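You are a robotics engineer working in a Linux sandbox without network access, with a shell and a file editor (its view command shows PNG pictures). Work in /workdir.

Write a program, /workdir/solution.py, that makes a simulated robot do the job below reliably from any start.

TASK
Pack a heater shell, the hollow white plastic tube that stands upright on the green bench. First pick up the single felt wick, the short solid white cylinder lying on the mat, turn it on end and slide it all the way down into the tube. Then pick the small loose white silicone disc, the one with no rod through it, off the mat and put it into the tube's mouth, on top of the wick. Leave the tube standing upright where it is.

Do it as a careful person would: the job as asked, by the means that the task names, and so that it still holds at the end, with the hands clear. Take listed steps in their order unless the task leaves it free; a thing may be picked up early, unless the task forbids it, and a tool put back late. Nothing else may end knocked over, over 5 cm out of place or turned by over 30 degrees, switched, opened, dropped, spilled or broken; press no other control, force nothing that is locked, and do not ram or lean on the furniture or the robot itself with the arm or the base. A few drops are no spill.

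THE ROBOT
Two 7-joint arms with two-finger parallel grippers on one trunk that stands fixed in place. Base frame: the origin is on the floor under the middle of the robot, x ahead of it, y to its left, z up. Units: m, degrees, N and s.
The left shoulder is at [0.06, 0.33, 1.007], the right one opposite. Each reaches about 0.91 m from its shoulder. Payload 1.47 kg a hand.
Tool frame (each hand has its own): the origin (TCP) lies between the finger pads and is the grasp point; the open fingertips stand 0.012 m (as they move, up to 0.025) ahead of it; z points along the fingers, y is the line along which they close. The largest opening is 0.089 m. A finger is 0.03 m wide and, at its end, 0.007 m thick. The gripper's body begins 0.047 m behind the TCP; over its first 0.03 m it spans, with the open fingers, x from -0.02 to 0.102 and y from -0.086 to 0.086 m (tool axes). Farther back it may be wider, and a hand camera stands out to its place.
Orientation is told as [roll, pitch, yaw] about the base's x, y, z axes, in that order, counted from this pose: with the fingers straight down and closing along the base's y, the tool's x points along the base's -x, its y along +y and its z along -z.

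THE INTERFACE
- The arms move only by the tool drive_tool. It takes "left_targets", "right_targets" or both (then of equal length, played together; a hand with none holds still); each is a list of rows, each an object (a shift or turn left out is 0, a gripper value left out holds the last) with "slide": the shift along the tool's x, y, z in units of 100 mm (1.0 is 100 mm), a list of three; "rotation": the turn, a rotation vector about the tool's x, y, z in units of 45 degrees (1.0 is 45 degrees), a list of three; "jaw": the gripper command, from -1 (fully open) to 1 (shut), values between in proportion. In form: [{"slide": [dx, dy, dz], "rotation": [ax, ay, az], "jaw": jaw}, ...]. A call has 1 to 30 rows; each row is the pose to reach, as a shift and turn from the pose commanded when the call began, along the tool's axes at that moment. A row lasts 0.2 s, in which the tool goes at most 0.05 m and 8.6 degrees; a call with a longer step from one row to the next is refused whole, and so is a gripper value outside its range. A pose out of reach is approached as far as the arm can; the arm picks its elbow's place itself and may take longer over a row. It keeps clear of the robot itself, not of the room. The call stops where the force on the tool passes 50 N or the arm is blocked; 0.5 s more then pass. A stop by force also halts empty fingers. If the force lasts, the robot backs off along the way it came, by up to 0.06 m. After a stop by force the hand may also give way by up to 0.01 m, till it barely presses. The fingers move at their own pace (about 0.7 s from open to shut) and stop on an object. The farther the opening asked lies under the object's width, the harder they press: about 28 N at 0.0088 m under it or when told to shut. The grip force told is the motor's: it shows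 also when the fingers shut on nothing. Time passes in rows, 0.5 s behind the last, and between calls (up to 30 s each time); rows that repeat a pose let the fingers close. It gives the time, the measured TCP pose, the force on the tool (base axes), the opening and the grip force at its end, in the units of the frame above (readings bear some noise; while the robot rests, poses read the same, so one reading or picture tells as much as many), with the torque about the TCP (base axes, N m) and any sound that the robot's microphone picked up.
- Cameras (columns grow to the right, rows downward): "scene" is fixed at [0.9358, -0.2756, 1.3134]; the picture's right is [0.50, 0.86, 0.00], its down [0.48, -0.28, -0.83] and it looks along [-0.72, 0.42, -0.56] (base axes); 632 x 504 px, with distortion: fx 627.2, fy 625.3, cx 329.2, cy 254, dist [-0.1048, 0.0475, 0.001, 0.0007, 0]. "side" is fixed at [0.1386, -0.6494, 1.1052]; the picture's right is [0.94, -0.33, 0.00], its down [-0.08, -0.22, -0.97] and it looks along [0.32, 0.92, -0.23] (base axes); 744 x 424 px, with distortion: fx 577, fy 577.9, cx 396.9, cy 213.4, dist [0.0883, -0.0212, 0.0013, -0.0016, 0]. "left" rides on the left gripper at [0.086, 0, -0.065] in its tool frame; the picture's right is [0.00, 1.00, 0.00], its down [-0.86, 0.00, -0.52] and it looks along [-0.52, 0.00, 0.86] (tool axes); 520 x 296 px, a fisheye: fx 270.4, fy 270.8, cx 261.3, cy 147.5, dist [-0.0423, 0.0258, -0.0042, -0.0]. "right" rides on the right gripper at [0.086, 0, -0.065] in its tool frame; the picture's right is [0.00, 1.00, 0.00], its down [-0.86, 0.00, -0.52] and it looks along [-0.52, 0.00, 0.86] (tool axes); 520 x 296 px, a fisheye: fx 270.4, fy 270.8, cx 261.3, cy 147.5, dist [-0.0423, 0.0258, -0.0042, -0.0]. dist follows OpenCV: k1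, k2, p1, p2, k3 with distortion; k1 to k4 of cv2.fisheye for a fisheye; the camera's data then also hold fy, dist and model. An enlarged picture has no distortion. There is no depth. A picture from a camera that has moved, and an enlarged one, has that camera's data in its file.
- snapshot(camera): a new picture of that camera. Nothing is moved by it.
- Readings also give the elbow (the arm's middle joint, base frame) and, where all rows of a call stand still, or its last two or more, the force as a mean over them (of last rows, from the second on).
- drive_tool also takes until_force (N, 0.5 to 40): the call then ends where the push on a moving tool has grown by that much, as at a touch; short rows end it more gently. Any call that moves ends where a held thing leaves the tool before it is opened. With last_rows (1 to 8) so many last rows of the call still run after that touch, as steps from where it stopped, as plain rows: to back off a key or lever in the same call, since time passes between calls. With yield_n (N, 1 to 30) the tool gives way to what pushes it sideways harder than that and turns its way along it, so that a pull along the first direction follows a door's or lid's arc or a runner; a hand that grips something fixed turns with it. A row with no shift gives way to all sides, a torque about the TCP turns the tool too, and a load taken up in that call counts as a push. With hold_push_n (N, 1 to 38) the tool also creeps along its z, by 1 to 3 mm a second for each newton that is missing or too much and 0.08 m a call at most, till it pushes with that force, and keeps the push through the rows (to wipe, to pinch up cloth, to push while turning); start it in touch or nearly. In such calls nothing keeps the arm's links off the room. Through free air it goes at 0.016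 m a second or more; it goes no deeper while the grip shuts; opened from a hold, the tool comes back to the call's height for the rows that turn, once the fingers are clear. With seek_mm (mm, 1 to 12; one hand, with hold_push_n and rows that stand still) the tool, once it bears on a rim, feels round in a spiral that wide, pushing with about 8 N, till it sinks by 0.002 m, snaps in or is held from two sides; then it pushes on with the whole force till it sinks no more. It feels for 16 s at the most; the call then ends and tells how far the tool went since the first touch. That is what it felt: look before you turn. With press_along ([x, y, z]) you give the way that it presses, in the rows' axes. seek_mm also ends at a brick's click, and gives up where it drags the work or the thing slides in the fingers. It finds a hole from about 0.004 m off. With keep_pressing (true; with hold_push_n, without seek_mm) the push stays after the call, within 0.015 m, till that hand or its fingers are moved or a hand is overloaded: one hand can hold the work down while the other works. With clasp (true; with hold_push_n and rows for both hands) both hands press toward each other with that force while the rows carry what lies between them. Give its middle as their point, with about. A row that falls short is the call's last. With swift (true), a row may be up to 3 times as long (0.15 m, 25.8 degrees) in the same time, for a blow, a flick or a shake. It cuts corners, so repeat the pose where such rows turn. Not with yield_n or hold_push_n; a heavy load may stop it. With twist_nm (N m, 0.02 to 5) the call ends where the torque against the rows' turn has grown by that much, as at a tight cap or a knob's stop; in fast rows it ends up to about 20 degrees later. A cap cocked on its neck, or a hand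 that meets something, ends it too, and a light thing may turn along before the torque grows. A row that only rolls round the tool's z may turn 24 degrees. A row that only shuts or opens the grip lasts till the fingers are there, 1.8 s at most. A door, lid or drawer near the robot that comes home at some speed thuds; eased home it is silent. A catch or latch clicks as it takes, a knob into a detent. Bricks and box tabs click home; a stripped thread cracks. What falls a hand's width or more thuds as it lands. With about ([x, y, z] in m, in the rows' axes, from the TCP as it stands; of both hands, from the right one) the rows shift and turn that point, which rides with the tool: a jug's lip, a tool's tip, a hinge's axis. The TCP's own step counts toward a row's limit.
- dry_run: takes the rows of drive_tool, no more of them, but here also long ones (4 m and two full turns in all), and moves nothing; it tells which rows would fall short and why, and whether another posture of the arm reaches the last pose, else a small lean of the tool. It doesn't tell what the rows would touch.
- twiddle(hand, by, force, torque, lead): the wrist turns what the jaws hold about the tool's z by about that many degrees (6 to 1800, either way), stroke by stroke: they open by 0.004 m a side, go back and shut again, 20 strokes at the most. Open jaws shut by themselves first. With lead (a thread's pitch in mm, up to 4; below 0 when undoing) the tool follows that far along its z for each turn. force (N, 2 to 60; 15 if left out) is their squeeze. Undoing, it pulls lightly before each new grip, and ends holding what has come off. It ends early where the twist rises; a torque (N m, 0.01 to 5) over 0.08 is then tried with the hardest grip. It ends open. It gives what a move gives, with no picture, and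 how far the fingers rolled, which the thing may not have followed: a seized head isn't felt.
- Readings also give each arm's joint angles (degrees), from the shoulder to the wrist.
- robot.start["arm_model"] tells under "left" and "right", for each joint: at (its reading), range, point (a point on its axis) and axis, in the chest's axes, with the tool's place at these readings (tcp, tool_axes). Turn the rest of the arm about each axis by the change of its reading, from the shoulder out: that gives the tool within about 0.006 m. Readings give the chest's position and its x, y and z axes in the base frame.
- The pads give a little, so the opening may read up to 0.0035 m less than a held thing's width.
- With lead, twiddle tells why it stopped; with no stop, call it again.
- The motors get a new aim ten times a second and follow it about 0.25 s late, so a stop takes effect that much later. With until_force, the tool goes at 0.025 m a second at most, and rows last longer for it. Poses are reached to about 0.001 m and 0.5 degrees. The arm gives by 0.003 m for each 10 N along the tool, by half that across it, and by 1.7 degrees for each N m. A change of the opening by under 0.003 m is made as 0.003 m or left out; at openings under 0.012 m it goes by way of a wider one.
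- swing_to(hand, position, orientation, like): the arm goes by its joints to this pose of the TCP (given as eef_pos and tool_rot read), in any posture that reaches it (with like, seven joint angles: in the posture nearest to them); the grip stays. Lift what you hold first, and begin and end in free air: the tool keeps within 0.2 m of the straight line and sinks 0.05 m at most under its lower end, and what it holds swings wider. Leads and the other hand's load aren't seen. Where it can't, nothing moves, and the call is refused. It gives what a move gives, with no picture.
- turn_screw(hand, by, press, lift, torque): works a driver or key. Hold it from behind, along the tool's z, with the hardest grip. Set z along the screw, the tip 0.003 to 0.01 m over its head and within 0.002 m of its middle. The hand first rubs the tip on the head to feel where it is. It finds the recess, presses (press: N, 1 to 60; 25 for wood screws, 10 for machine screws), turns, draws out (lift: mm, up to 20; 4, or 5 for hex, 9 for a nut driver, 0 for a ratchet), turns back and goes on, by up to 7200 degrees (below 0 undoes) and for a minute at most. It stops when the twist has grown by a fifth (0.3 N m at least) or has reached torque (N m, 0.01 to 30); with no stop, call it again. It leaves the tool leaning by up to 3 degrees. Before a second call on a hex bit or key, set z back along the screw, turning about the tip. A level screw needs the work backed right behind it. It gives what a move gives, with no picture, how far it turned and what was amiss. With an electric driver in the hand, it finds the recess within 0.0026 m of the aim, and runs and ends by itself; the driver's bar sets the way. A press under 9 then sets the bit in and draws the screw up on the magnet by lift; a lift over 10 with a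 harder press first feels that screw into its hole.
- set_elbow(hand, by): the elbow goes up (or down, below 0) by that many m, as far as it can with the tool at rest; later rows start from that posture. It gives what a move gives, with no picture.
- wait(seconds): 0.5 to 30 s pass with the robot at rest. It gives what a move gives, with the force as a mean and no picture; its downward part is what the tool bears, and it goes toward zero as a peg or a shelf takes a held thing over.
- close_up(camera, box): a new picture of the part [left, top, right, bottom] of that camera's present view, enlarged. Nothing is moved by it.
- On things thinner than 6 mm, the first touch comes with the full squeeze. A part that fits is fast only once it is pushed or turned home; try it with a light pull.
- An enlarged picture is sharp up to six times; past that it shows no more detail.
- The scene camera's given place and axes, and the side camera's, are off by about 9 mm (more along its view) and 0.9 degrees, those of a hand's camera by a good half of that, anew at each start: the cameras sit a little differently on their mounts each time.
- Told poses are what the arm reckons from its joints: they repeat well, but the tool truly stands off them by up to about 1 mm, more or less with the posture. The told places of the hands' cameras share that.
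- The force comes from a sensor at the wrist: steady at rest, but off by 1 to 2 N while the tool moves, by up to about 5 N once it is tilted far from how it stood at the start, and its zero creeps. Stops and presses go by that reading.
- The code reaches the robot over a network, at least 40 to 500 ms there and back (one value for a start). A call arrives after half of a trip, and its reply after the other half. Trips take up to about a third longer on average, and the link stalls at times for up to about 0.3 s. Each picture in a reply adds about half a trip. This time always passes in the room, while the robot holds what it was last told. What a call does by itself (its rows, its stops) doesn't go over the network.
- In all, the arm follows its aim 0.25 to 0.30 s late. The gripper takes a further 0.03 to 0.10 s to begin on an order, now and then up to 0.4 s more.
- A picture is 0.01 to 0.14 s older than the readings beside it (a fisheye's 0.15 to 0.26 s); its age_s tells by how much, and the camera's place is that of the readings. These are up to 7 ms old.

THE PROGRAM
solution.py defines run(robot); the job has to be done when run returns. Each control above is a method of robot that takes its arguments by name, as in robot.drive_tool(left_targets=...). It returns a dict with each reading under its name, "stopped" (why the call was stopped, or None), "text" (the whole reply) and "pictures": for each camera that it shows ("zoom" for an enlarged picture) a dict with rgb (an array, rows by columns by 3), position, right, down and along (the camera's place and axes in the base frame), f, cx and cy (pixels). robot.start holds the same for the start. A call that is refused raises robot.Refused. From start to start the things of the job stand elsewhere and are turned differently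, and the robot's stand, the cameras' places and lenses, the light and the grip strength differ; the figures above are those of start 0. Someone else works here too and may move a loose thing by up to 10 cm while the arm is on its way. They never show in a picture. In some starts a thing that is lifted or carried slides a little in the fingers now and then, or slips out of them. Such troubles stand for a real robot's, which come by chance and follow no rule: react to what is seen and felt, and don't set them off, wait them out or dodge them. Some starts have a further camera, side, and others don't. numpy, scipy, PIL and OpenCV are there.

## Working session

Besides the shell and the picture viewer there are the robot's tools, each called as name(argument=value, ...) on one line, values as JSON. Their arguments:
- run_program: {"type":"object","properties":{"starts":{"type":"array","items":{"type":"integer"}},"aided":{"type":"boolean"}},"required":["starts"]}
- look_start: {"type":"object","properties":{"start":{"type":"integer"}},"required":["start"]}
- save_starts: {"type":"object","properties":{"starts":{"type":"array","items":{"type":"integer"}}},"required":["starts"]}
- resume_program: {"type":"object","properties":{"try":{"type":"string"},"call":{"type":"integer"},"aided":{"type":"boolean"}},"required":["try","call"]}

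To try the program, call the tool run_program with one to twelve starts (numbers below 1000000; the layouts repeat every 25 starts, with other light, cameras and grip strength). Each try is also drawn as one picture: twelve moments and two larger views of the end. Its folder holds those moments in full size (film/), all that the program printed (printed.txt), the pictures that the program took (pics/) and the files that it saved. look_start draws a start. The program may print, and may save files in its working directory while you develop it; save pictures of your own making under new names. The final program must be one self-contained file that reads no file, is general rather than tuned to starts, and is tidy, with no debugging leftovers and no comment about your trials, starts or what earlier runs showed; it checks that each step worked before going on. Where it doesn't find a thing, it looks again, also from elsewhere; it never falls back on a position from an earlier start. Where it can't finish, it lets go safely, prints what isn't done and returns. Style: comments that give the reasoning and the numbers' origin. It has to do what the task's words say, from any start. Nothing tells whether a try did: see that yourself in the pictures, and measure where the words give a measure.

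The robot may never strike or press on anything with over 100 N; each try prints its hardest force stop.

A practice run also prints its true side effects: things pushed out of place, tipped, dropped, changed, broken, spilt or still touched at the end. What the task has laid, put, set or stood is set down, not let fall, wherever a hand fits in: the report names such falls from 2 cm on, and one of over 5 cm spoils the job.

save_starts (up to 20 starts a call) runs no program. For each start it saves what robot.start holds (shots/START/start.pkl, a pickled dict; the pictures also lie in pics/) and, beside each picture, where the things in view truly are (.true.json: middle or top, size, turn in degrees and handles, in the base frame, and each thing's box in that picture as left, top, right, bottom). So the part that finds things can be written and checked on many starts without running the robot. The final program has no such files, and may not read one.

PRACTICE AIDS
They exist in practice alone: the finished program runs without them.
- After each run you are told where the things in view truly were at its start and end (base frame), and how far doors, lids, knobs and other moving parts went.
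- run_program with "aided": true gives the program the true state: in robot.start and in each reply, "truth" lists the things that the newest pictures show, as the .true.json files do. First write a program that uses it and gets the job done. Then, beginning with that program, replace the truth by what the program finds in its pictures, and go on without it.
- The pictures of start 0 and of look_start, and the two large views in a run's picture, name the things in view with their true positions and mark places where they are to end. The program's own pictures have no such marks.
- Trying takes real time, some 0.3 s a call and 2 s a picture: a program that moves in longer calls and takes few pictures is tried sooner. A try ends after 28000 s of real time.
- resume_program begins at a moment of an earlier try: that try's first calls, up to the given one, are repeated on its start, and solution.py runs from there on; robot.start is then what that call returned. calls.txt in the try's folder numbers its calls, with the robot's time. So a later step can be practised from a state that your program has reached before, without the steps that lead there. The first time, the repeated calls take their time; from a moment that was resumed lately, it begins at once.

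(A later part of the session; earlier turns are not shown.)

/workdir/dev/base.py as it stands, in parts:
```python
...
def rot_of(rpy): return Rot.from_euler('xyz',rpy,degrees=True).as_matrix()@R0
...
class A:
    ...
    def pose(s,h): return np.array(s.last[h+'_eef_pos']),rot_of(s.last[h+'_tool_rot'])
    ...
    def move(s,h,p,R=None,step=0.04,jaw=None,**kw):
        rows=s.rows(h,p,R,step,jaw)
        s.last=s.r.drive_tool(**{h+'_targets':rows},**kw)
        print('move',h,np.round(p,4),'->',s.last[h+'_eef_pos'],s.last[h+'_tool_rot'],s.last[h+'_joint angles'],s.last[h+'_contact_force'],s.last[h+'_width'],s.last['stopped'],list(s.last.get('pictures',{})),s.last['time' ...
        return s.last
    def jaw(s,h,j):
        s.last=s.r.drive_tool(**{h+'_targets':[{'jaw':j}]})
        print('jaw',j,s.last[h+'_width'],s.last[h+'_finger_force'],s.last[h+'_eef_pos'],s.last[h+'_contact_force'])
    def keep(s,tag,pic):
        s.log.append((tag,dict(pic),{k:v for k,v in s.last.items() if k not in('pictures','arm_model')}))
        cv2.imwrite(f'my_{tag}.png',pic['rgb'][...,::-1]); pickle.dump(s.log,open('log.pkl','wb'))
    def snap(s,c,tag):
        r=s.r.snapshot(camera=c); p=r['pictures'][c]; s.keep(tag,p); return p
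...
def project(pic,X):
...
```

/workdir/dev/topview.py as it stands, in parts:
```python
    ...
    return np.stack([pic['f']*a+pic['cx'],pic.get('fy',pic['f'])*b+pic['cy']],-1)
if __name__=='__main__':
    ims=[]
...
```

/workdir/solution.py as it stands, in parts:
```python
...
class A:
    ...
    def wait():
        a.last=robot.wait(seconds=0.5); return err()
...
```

View /tmp/v.png

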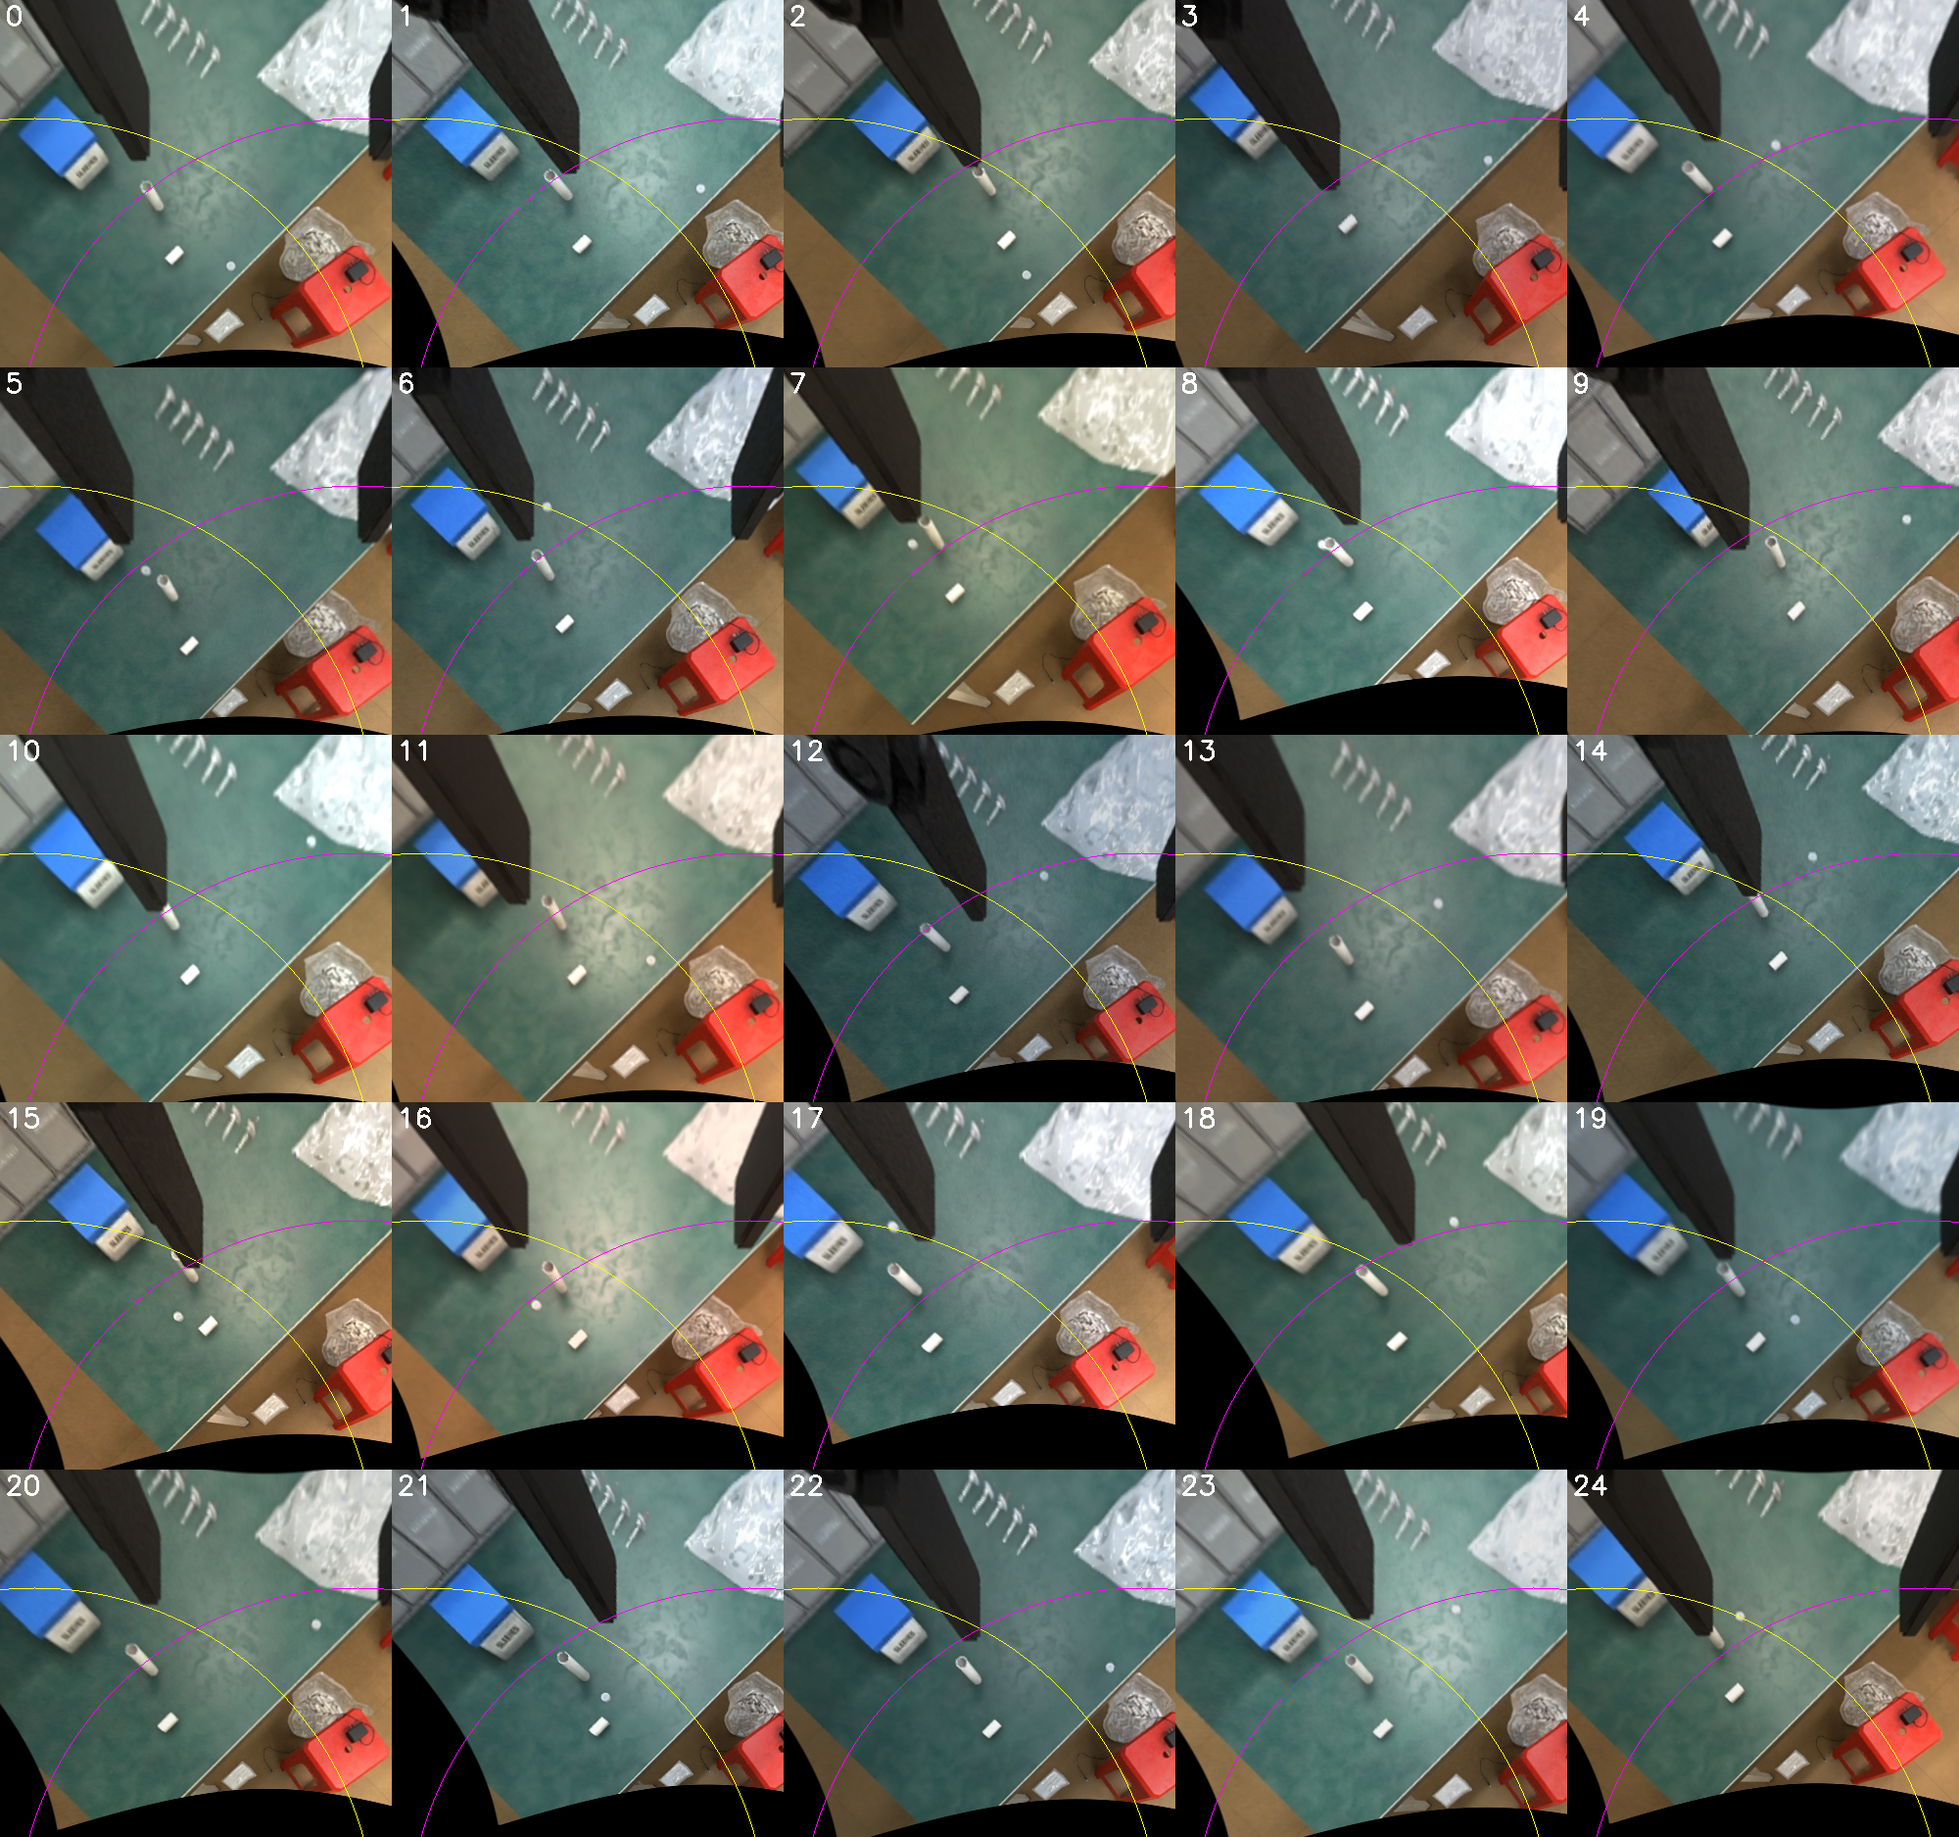

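```bash
cd /workdir; cat >> dev/base.py <<'E'
def att(az,lean):
    a,l=np.radians([az,lean])
    x=np.array([np.cos(l)*np.cos(a),np.cos(l)*np.sin(a),np.sin(l)]); z=np.array([np.sin(l)*np.cos(a),np.sin(l)*np.sin(a),-np.cos(l)])
    return np.c_[x,np.cross(z,x),z]
def jaw_for(w): return 1-2*w/0.0889
def go(a,h,pt,az,lean,local=(0,0,0),**kw):
    R=att(az,lean); return a.move(h,np.array(pt)-R@np.array(local),R,**kw)
def look(a,h,X,half,tag):
    a.last=a.r.wait(seconds=0.5)
    p,R=a.pose(h)
    base=dict(a.r.start['pictures'][h]); 
    Rs=rot_of(a.r.start[h+'_tool_rot']); ps=np.array(a.r.start[h+'_eef_pos'])
    for k in('right','down','along'): base[k]=R@Rs.T@base[k]
    base['position']=p+R@Rs.T@(base['position']-ps)
    u=project(base,X)[0]; u=np.clip(u,half,[520-half,296-half])
    r=a.r.close_up(camera=h,box=[float(b) for b in(u[0]-half,u[1]-half,u[0]+half,u[1]+half)])
    a.keep(tag,r['pictures']['zoom'])
E
cat > dev/e4.py <<'E'
def run(robot):
    a=A(robot)
    T=np.array([0.58,0.085,0.80]); W=np.array([0.474,0.05,0.758]); D=np.array([0.454,-0.065,0.755])
    h='right'
    a.move('left',[0.35,0.42,1.1])
    P=np.array([0.58,-0.08,0.75]); tip=(0,0,0.025)
    go(a,h,P+[0,0,0.15],120,0,tip,jaw=jaw_for(0.018)); go(a,h,P+[0,0,0.15],30,0,tip)
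    for lean in [0,10,20,30,45,-10,0]:
        loc=(-0.015*np.sign(lean),0,0.025)
        go(a,h,P+[0,0,0.03],30,lean,loc); go(a,h,P+[0,0,0.005],30,lean,loc)
        go(a,h,P-[0,0,0.004],30,lean,loc,step=0.0005,until_force=3)
        a.last=robot.wait(seconds=0.5); p,R=a.pose(h)
        print('TOUCH',lean,np.round((p+R@loc-P)*1000,1),a.last[h+'_contact_force'],a.last[h+'_width'])
        go(a,h,P+[0,0,0.03],30,lean,loc)
    go(a,h,P+[0,0,0.12],30,0,tip,jaw=jaw_for(0.04))
    k=0
    for az,lean,dz in [(35,15,0.03),(-15,15,0.03),(85,15,0.03),(85,45,0.04),(35,45,0.04),(35,15,0.07),(35,30,0.02)]:
        go(a,h,T+[0,0,dz],az,lean,tip); look(a,h,T,45,f'cal{k}'); k+=1
    # wick
    go(a,h,T+[0,0,0.08],35,15,tip)
    go(a,h,W+[0,0,0.10],135,-10,tip,jaw=jaw_for(0.034))
    u=np.array([1,-1,0])/2**.5
    E=W-u*0.018; 
    loc=(-0.009,0,0.020)
    go(a,h,E+[0,0,0.03],135,-10,loc); look(a,h,W,55,'w0')
    go(a,h,E+[0,0,0.012],135,-10,loc); look(a,h,W,55,'w1')
    go(a,h,E+[0,0,0.0025],135,-10,loc,step=0.002,until_force=3); look(a,h,W,55,'w2')
    a.jaw(h,jaw_for(0.014)); look(a,h,W,55,'w3')
    go(a,h,E+[0,0,0.12],135,-10,loc); p,R=a.pose(h); look(a,h,p+R@[-0.022,0,0.015],55,'w4')
    go(a,h,T+[0,0,0.10],80,35,loc)
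    go(a,h,T+[0,0,0.07],80,80,loc);a.snap(h,'w5f')
    go(a,h,T+[0,0,0.045],80,80,loc); p,R=a.pose(h); look(a,h,p+R@[-0.022,0,0.015],55,'w5');a.snap('scene','sc');a.snap('side','si')
    go(a,h,T+[-0.005,-0.03,0.045],80,80,loc); look(a,h,T,55,'w6');a.snap(h,'w6f')
E
cat dev/base.py dev/e4.py > solution.py
cat > dev/show.py <<'E'
import sys,cv2,numpy as np,glob,os
def show(paths,cols=4,size=480,out='/tmp/v.png'):
    ims=[]
    for p in paths:
        im=cv2.imread(p) if isinstance(p,str) else p[1][...,::-1].copy()
        s=size/max(im.shape[:2]); im=cv2.resize(im,None,fx=s,fy=s,interpolation=cv2.INTER_AREA)
        im=np.pad(im,((0,size-im.shape[0]),(0,size-im.shape[1]),(0,0)))
        cv2.putText(im,os.path.basename(p)[:-4] if isinstance(p,str) else p[0],(4,16),0,0.55,(0,255,255),1); ims.append(im)
    while len(ims)%cols: ims.append(np.zeros_like(ims[0]))
    cv2.imwrite(out,np.vstack([np.hstack(ims[i:i+cols]) for i in range(0,len(ims),cols)]))
if __name__=='__main__':
    d=sorted(glob.glob('/workdir/runs/*'))[-1] if sys.argv[1]=='last' else sys.argv[1]
    show([f'{d}/my_{t}.png' for t in sys.argv[2:]])
E
```

```text
(no output)
```

run_program(starts=[0], aided=true)

```text
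start 0: the program ran to its end; ended at 148 s after 89 calls; force stops 0; side effects: kit wick is still touched; picture: runs/006_start0/film.png
truly, at the start (base frame, m): fibre wick middle [0.474, 0.05, 0.758], turned 45.0 degrees; first shell bore top [0.58, 0.085, 0.752], turned -45.0 degrees; silicone disc middle [0.454, -0.065, 0.753], turned -70.0 degrees; plastic shell middle [0.58, 0.085, 0.775], turned -45.0 degrees; sleeve tub lid middle [0.672, 0.247, 0.798], turned -44.0 degrees; sleeve tub middle [0.672, 0.247, 0.775], turned -44.0 degrees; plastic shell middle [0.704, 0.486, 0.869], turned 45.0 degrees
truly, at the end (base frame, m): fibre wick middle [0.575, 0.057, 0.828], turned -3.0 degrees; first shell bore top [0.58, 0.085, 0.752], turned -45.0 degrees; silicone disc middle [0.454, -0.065, 0.753], turned -70.0 degrees; plastic shell middle [0.58, 0.085, 0.775], turned -45.0 degrees; sleeve tub lid middle [0.672, 0.247, 0.798], turned -44.0 degrees; sleeve tub middle [0.672, 0.247, 0.775], turned -44.0 degrees; finished heater unit middle [0.87, -0.026, 0.757], turned 45.0 degrees; finished heater unit middle [0.897, 0.005, 0.757], turned 49.0 degrees; finished heater unit middle [0.927, 0.037, 0.757], turned 42.0 degrees; finished heater unit middle [0.952, 0.066, 0.757], turned 44.0 degrees; top left small parts cabinet drawer middle [0.735, 0.517, 0.984], slid to 0.0 (shut 0.0, open 0.125); plastic shell middle [0.704, 0.486, 0.869], turned 45.0 degrees; finished heater unit middle [0.98, 0.096, 0.757], turned 50.0 degrees; plastic shell middle [0.725, 0.507, 0.869], turned 49.0 degrees
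truly, parts that move: top left small parts cabinet drawer slides from 0 (shut) to 125 (open) mm: 0 at the start, 0 to 0 on the way, 0 at the end; middle third small parts cabinet drawer slides from 0 (shut) to 125 (open) mm: 0 at the start, 0 to 0 on the way, 0 at the end; bottom third small parts cabinet drawer slides from 0 (shut) to 125 (open) mm: 0 at the start, 0 to 0 on the way, 0 at the end; middle right small parts cabinet drawer slides from 0 (shut) to 125 (open) mm: 0 at the start, 0 to 0 on the way, 0 at the end; middle second small parts cabinet drawer slides from 0 (shut) to 125 (open) mm: 0 at the start, 0 to 0 on the way, 0 at the end; top third small parts cabinet drawer slides from 0 (shut) to 125 (open) mm: 0 at the start, 0 to 0 on the way, 0 at the end
1, -94.9] [36.7, 37.0, -2.1, 86.8, 17.7, 48.1, -61.0] [0.1, -0.3, 0.0] 0.0398 None [] 88.0
move right [0.5785 0.0674 0.8577] -> [0.5775, 0.069, 0.858] [0.2, 44.9, -94.5] [11.9, 32.9, 21.6, 103.6, 55.6, 30.9, -103.1] [-0.6, -0.2, 0.6] 0.0398 None [] 92.1
move right [0.5655 0.0749 0.8577] -> [0.5669, 0.0728, 0.8573] [-0.3, 45.3, -145.5] [53.2, 32.6, -8.3, 98.6, 134.1, -6.7, -122.9] [0.2, -0.9, 0.5] 0.0398 None [] 96.8
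move right [0.5747 0.0813 0.8941] -> [0.5734, 0.0823, 0.8942] [0.1, 14.7, -145.0] [80.2, 44.0, -54.8, 90.1, 43.9, 52.4, -20.8] [0.1, -0.5, 0.0] 0.0398 None [] 102.5
move right [0.5698 0.0778 0.8417] -> [0.5702, 0.0784, 0.8415] [0.1, 30.1, -145.1] [81.1, 40.6, -44.4, 106.5, 61.4, 21.2, -37.5] [-0.1, -0.2, 0.3] 0.0398 None [] 106.5
move right [0.5747 0.0813 0.9041] -> [0.5741, 0.0807, 0.9038] [0.2, 15.2, -144.8] [80.5, 42.9, -55.3, 90.4, 43.2, 52.4, -20.9] [0.0, -0.3, 0.3] 0.0398 None [] 110.2
move right [0.4709 0.0531 0.8826] -> [0.4708, 0.0532, 0.8837] [0.2, -9.8, -45.1] [84.9, 29.5, -45.1, 102.1, 12.8, 56.4, -98.3] [-0.4, -0.5, -0.1] 0.0335 None [] 113.7
move right [0.4525 0.0715 0.8061] -> [0.4526, 0.0716, 0.8058] [-0.3, -10.0, -44.8] [84.3, 37.1, -40.7, 104.5, 17.9, 48.2, -97.8] [0.1, 0.1, 0.0] 0.0335 None [] 115.5
move right [0.4525 0.0715 0.7881] -> [0.4525, 0.0714, 0.7883] [-0.3, -9.9, -44.9] [83.2, 38.8, -39.2, 104.8, 18.8, 46.2, -98.0] [0.2, -0.1, 0.1] 0.0335 None [] 118.7
move right [0.4525 0.0715 0.7786] -> [0.4533, 0.0712, 0.7779] [0.3, -10.3, -45.4] [83.1, 39.8, -38.7, 105.4, 19.2, 44.3, -97.5] [0.1, -0.2, -0.2] 0.0335 None [] 123.1
jaw 0.6850393700787402 0.0148 2.9 [0.4534, 0.0713, 0.7782] [0.1, -0.2, -0.2]
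move right [0.4525 0.0715 0.8961] -> [0.4515, 0.0711, 0.8966] [0.1, -9.9, -44.8] [87.9, 28.6, -45.7, 101.0, 12.0, 58.7, -95.5] [0.5, -0.2, -0.6] 0.0148 None [] 130.7
move right [0.5793 0.081  0.9215] -> [0.5798, 0.0813, 0.9212] [-0.3, 35.3, -100.2] [61.3, 30.8, -35.6, 97.1, 62.9, 48.8, -87.1] [-0.3, -0.1, 0.5] 0.0148 None [] 135.7
move right [0.5769 0.0671 0.8823] -> [0.5776, 0.0666, 0.8826] [2.9, 79.9, -97.4] [40.5, 35.6, -21.4, 111.4, 117.7, 72.2, -143.4] [-0.6, 0.1, 1.7] 0.0148 None [] 138.1
move right [0.5769 0.0671 0.8573] -> [0.5765, 0.0673, 0.8578] [-1.4, 79.7, -101.0] [39.5, 39.1, -20.6, 110.1, 118.2, 73.7, -144.5] [-0.7, -0.6, 1.1] 0.0148 None [] 139.9
move right [0.5719 0.0371 0.8573] -> [0.5717, 0.0371, 0.8575] [-0.6, 80.1, -100.8] [37.4, 37.2, -21.5, 114.1, 116.7, 76.4, -146.4] [-0.6, -0.8, 1.3] 0.0148 None [] 144.9
```

```bash
cd /workdir; d=$(ls -d runs/* | tail -1); grep TOUCH $d/printed.txt; python3 dev/show.py last cal0 cal1 cal3 cal6 w0 w2 w3 w4 w5 w6 sc si
```

```text
TOUCH 0 [ 0.4 -0.4  0.1] [-0.1, -0.1, 0.3] 0.0175
TOUCH 10 [0.6 0.2 0. ] [0.0, -0.1, 0.3] 0.0175
TOUCH 20 [ 0.1 -0.2  0.1] [-0.3, -0.3, 0.4] 0.0175
TOUCH 30 [0.1 0.4 0. ] [-0.2, -0.4, 0.4] 0.0175
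TOUCH 45 [0.1 0.5 0.2] [-0.2, -0.3, 0.3] 0.0175
TOUCH -10 [-0.2 -0.   0.3] [-0.2, 0.2, 0.3] 0.0175
TOUCH 0 [ 0.1 -0.2  0.4] [0.1, 0.1, 0.1] 0.0175
```

View /tmp/v.png

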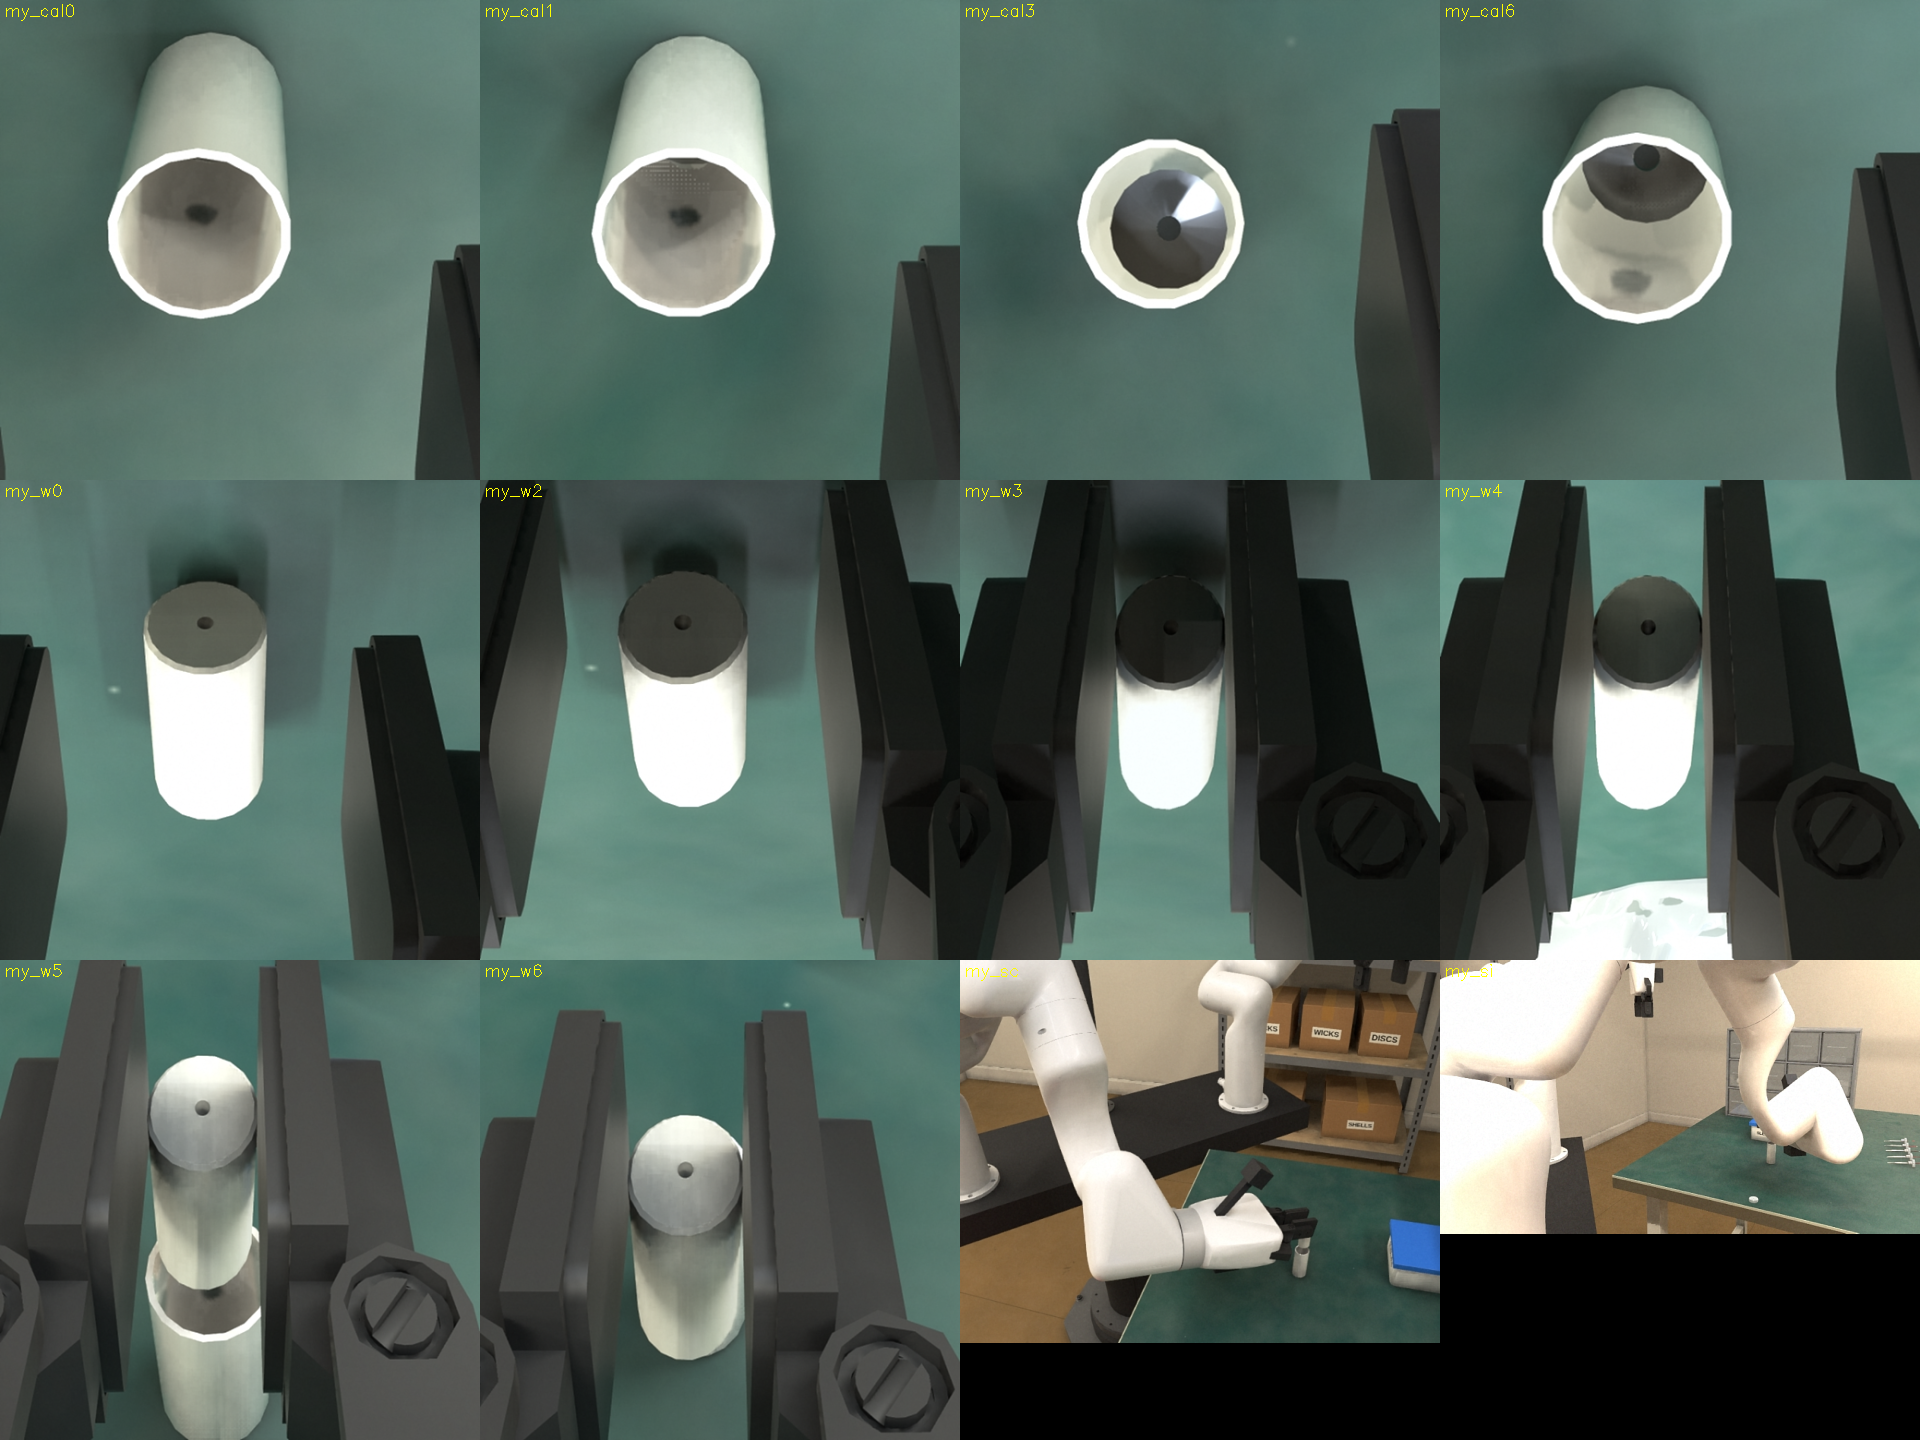

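```bash
cd /workdir; cat > dev/fit0.py <<'E'
import numpy as np,cv2,pickle,sys
from scipy.optimize import least_squares
from scipy.ndimage import map_coordinates
from scipy.spatial.transform import Rotation as Rot
sys.path.insert(0,'dev'); from base import *; from show import show
log=pickle.load(open('runs/006_start0/log.pkl','rb'))
def cam(pic): return np.c_[pic['right'],pic['down'],pic['along']]
def proj(pic,X): 
    q=(X-pic['position'])@cam(pic); return q[...,:2]/q[...,2:]*pic['f']+[pic['cx'],pic['cy']]
def sample(img,uv): return map_coordinates(img,[uv[...,1],uv[...,0]],order=1,mode='nearest')
def poly(c,r,ph,n=16,ts=(0.25,0.5,0.75),tilt=(0,0)):
    a=ph+np.arange(n)*2*np.pi/n; V=np.c_[np.cos(a),np.sin(a),0*a]*r; W=np.roll(V,-1,0)
    P=np.concatenate([V+(W-V)*t for t in ts]); T=np.concatenate([W-V]*len(ts))
    M=Rot.from_rotvec([*tilt,0]).as_matrix()
    return P@M.T+c,T@M.T
res=[];ims=[]
for tag,pic,st in log:
    if not tag.startswith('cal'): continue
    g=cv2.GaussianBlur(pic['rgb'].astype(np.float32).mean(2),(0,0),0.8)
    best=(-1e9,)
    a=np.linspace(0,2*np.pi,48,endpoint=False); U=np.c_[np.cos(a),np.sin(a),0*a]
    d=np.arange(-0.012,0.012,0.0003); C=np.stack([*np.meshgrid(0.58+d,0.085+d),np.full((len(d),len(d)),0.8)],-1).reshape(-1,1,3)
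    for r in (0.0094,0.0097,0.010):
        m,i,o=[sample(g,proj(pic,C+U*(r+e))) for e in(0,-0.001,0.001)]
        sc=(np.clip(m-i,-30,30)+np.clip(m-o,-30,30)).mean(1); k=sc.argmax()
        if sc[k]>best[0]: best=(sc[k],C[k,0],r)
    x=np.r_[best[1],np.radians(-45),0.00055,0,0]
    def model(x):
        P1,T1=poly(x[:3],0.0098+x[4],x[3],tilt=x[5:7]); P2,T2=poly(x[:3],0.0098-x[4],x[3],tilt=x[5:7]); return np.r_[P1,P2],np.r_[T1,T2]
    for reach in (7,4,2.5,2):
        P,T=model(x); uv=proj(pic,P); t=proj(pic,P+T*0.01)-uv; n=np.c_[t[:,1],-t[:,0]]; n/=np.linalg.norm(n,axis=1)[:,None]
        n*=np.sign(((uv-uv.mean(0))*n).sum(1))[:,None]; n[48:]*=-1
        s=np.arange(-reach-1,reach+1.01,0.25); t/=np.linalg.norm(t,axis=1)[:,None]
        pr=np.mean([sample(g,uv[:,None]+n[:,None]*s[None,:,None]+k*t[:,None]) for k in(-2,-1,0,1,2)],0)
        gr=pr[:,:-8]-pr[:,8:]; ss=s[4:-4]; k=gr.argmax(1).clip(1,len(ss)-2); ii=np.arange(len(k))
        l,c,r=gr[ii,k-1],gr[ii,k],gr[ii,k+1]; off=ss[k]+0.25*np.clip(0.5*(l-r)/np.minimum(l-2*c+r,-1e-6),-1,1)
        w=np.clip(c/20,0,1); E=uv+n*off[:,None]
        f=lambda x:((proj(pic,model(x)[0])-E)*n).sum(1)*w
        x=least_squares(f,x,loss='cauchy',f_scale=0.4,x_scale=[1e-4,1e-4,1e-4,1e-2,1e-4,1e-2,1e-2]).x
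    print(tag,np.round(x[:3]*1000,2),np.degrees(x[3]).round(1),(x[4]*1000).round(3),np.degrees(x[5:]).round(2),np.median(abs(f(x))).round(3),best[0].round(1))
    res.append((pic,(x[:3]-pic['position'])@cam(pic),Rot.from_rotvec([*x[5:7],0]).apply([0,0,1])@cam(pic),st))
def f(y):
    out=[]
    for pic,q,nn,st in res:
        M=Rot.from_rotvec(y[3:6]).as_matrix()
        out.append((pic['position']+cam(pic)@(M@q*y[9]+y[:3])-y[6:9])*1000/0.2)
    return np.r_[np.concatenate(out),y[:3]/0.005,y[3:6]/0.01]
y=least_squares(f,np.r_[np.zeros(6),0.58,0.085,0.8,1],x_scale=1e-3); J=y.jac; y=y.x
print(np.round(y[:3]*1000,2),np.degrees(y[3:6]).round(2),np.round(y[6:9]*1000,2),y[9]*9.8); print((f(y)[:-6].reshape(-1,3)*0.2).round(2)); print(np.sqrt(np.diag(np.linalg.inv(J.T@J)))*1000)
for pic,q,nn,st in res: print((cam(pic)@Rot.from_rotvec(y[3:6]).as_matrix()@nn*57.3).round(2)[:2], (rot_of(st['right_tool_rot']).T@(pic['position']-st['right_eef_pos'])*1000).round(1), (rot_of(st['right_tool_rot']).T@cam(pic)).round(4)[:,[0,2]].T.tolist())
E
python3 dev/fit0.py
```

```text
cal0 [576.01  86.92 796.07] -45.9 0.549 [-0.71  0.45] 0.387 60.0
cal1 [578.88  88.99 796.24] -46.2 0.56 [-0.14  0.36] 0.326 57.7
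cal2 [575.75  83.52 796.37] -44.2 0.547 [-0.59  0.09] 0.343 60.0
cal3 [575.86  85.29 796.32] -43.9 0.548 [-2.45  0.06] 0.324 60.0
cal4 [577.32  87.72 796.81] -46.2 0.553 [3.71 3.24] 0.349 60.0
cal5 [575.97  86.41 796.92] -43.8 0.577 [-0.82  0.86] 0.319 60.0
cal6 [576.8   87.45 796.1 ] -46.2 0.533 [-0.86  0.14] 0.387 60.0
[ 4.65  0.57 -5.58] [ 0.61 -0.38 -0.13] [579.42  84.87 799.06] 9.952655904412973
[[-0.09 -0.01 -0.32]
 [ 0.02  0.25 -0.17]
 [ 0.11 -0.1  -0.03]
 [-0.01  0.1  -0.02]
 [-0.12 -0.12  0.48]
 [ 0.13 -0.03 -0.05]
 [-0.04 -0.09  0.1 ]]
[0.86215895 0.66348613 0.72000228 4.08118026 4.89267567 6.39200107
 0.14613961 0.14836867 0.39850575 5.09940279]
[0.17 0.04] [ 86.1  -0.  -63.9] [[0.0008, 1.0, -0.0019], [-0.517, 0.002, 0.856]]
[-0.33 -0.09] [ 86.   -0.1 -64.2] [[0.0011, 1.0, 0.0], [-0.517, 0.0005, 0.856]]
[ 0.43 -0.05] [ 86.1   0.1 -63.9] [[0.0003, 1.0, -0.0006], [-0.5181, 0.0007, 0.8553]]
[0.34 1.81] [ 85.9   0.1 -64.4] [[0.0005, 1.0, 0.0007], [-0.5175, -0.0004, 0.8558]]
[ 2.94 -4.32] [ 85.7  -0.1 -64.7] [[0.0016, 1.0, -0.0012], [-0.5168, 0.0017, 0.856]]
[0.59 0.15] [ 86.1   0.3 -64.1] [[-0.0002, 1.0001, -0.0011], [-0.5169, 0.0008, 0.856]]
[-0.14  0.19] [ 85.9   0.  -64.2] [[0.0006, 1.0, -0.0018], [-0.5171, 0.0018, 0.8559]]
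```

```bash
cd /workdir; cat > /tmp/a.py <<'E'
import pickle,numpy as np,cv2
from scipy.ndimage import map_coordinates
log=pickle.load(open('runs/006_start0/log.pkl','rb'))
pic=[p for t,p,s in log if t=='cal3'][0]
g=pic['rgb'].astype(float).mean(2)
ys,xs=np.nonzero(g>200); c=np.array([(xs.min()+xs.max())/2,(ys.min()+ys.max())/2])
a=np.arange(720)*np.pi/360; r=np.arange(70,100,0.1)
pr=map_coordinates(g,[c[1]+np.sin(a)[:,None]*r,c[0]+np.cos(a)[:,None]*r],order=1)
ro=r[5:-5][(pr[:,:-10]-pr[:,10:]).argmax(1)]
F=abs(np.fft.rfft(ro))/360; print([(k,round(F[k],2)) for k in np.argsort(-F)[:8]])
print(pr[100,::5].round())
im=np.hstack([cv2.resize(p['rgb'][y:y+300,x:x+300],None,fx=3,fy=3,interpolation=cv2.INTER_CUBIC) for p,x,y in[(pic,70,90),([p for t,p,s in log if t=='w0'][0],80,90)]])
cv2.imwrite('/tmp/v.png',im[...,::-1])
E
python3 /tmp/a.py
```

```text
[(np.int64(0), np.float64(181.51)), (np.int64(2), np.float64(1.22)), (np.int64(18), np.float64(0.53)), (np.int64(1), np.float64(0.38)), (np.int64(36), np.float64(0.12)), (np.int64(17), np.float64(0.09)), (np.int64(20), np.float64(0.08)), (np.int64(54), np.float64(0.06))]
[ 63.  63.  60.  58.  67.  96. 139. 181. 213. 223. 221. 218. 218. 219.
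 220. 221. 222. 223. 224. 225. 230. 238. 246. 251. 252. 252. 252. 252.
 252. 252. 252. 253. 253. 253. 253. 253. 254. 254. 247. 219. 173. 129.
  96.  88.  93.  97.  97.  97.  97.  97.  97.  98.  98.  98.  98.  98.
  98.  98.  98.  98.]
```

View /tmp/v.png

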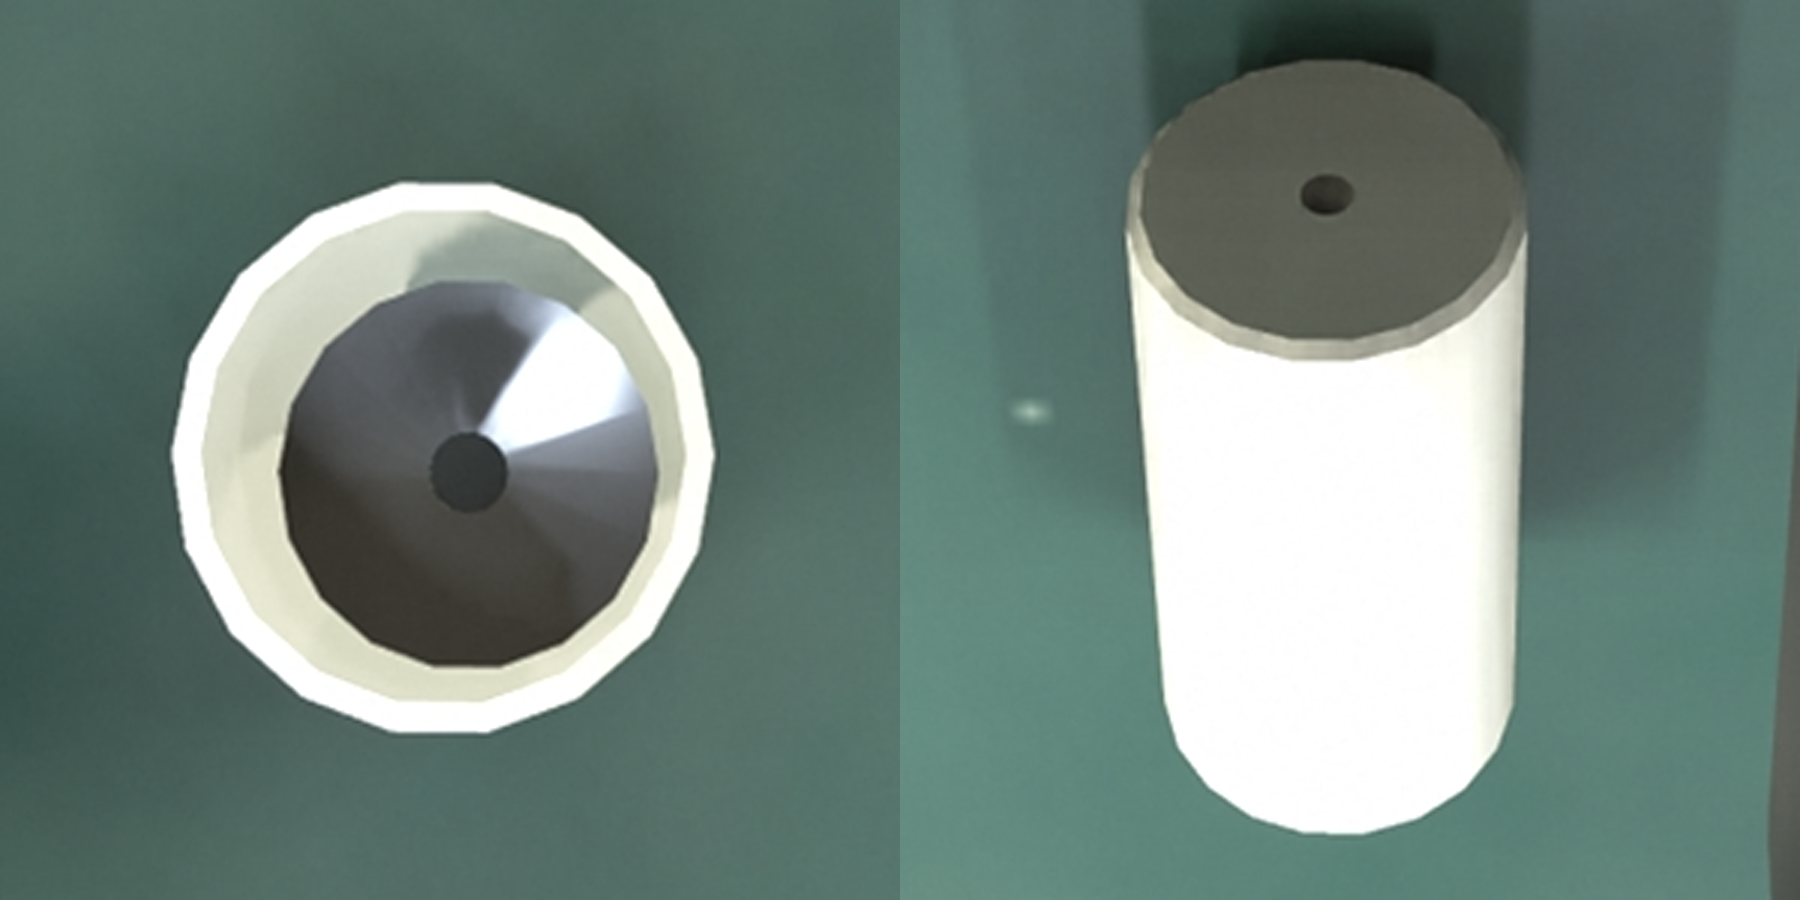

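```bash
cd /workdir; sed -i 's/n=16/n=18/; s/n\[48:\]/n[54:]/' dev/fit0.py; python3 dev/fit0.py | head -20; cat > /tmp/a.py <<'E'
import pickle,numpy as np,cv2
log=pickle.load(open('runs/004_start0/log.pkl','rb'))
l2=pickle.load(open('runs/006_start0/log.pkl','rb'))
im=np.hstack([cv2.resize(p['rgb'][y:y+300,x:x+300],None,fx=3,fy=3,interpolation=cv2.INTER_CUBIC) for p,x,y in[([p for t,p,s in log if t=='d1z'][0],120,40),([p for t,p,s in l2 if t=='w5'][0],70,90)]])
cv2.imwrite('/tmp/v.png',im[...,::-1])
E
python3 /tmp/a.py
```

```text
cal0 [575.76  86.78 795.44] -45.1 0.547 [-0.46  0.25] 0.053 60.0
cal1 [578.51  89.1  795.35] -45.0 0.558 [0.02 0.53] 0.083 57.7
cal2 [575.69  83.22 795.68] -45.0 0.544 [-0.58 -0.12] 0.056 60.0
cal3 [575.87  85.28 795.35] -45.0 0.548 [0.61 3.4 ] 0.075 60.0
cal4 [577.29  87.8  795.74] -45.0 0.551 [-0.59  0.08] 0.032 60.0
cal5 [575.73  86.25 796.1 ] -45.0 0.573 [-0.64  0.49] 0.056 60.0
cal6 [576.66  87.37 795.39] -45.0 0.534 [-0.45  0.11] 0.027 60.0
[ 4.56  0.18 -5.64] [ 0.51 -0.36 -0.19] [579.44  84.94 798.9 ] 9.915206147702884
[[-0.05  0.01 -0.21]
 [ 0.    0.21 -0.31]
 [ 0.05 -0.08  0.02]
 [-0.01  0.09 -0.06]
 [-0.11 -0.08  0.35]
 [ 0.11 -0.06  0.02]
 [ 0.01 -0.08  0.19]]
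[0.86171992 0.66416992 0.72041876 4.0762173  4.88457499 6.37095585
 0.14610674 0.14832518 0.3987754  5.07981111]
[ 0.06 -0.15] [ 86.1  -0.  -63.9] [[0.0008, 1.0, -0.0019], [-0.517, 0.002, 0.856]]
[-0.07 -0.28] [ 86.   -0.1 -64.2] [[0.0011, 1.0, 0.0], [-0.517, 0.0005, 0.856]]
[0.23 0.03] [ 86.1   0.1 -63.9] [[0.0003, 1.0, -0.0006], [-0.5181, 0.0007, 0.8553]]
```

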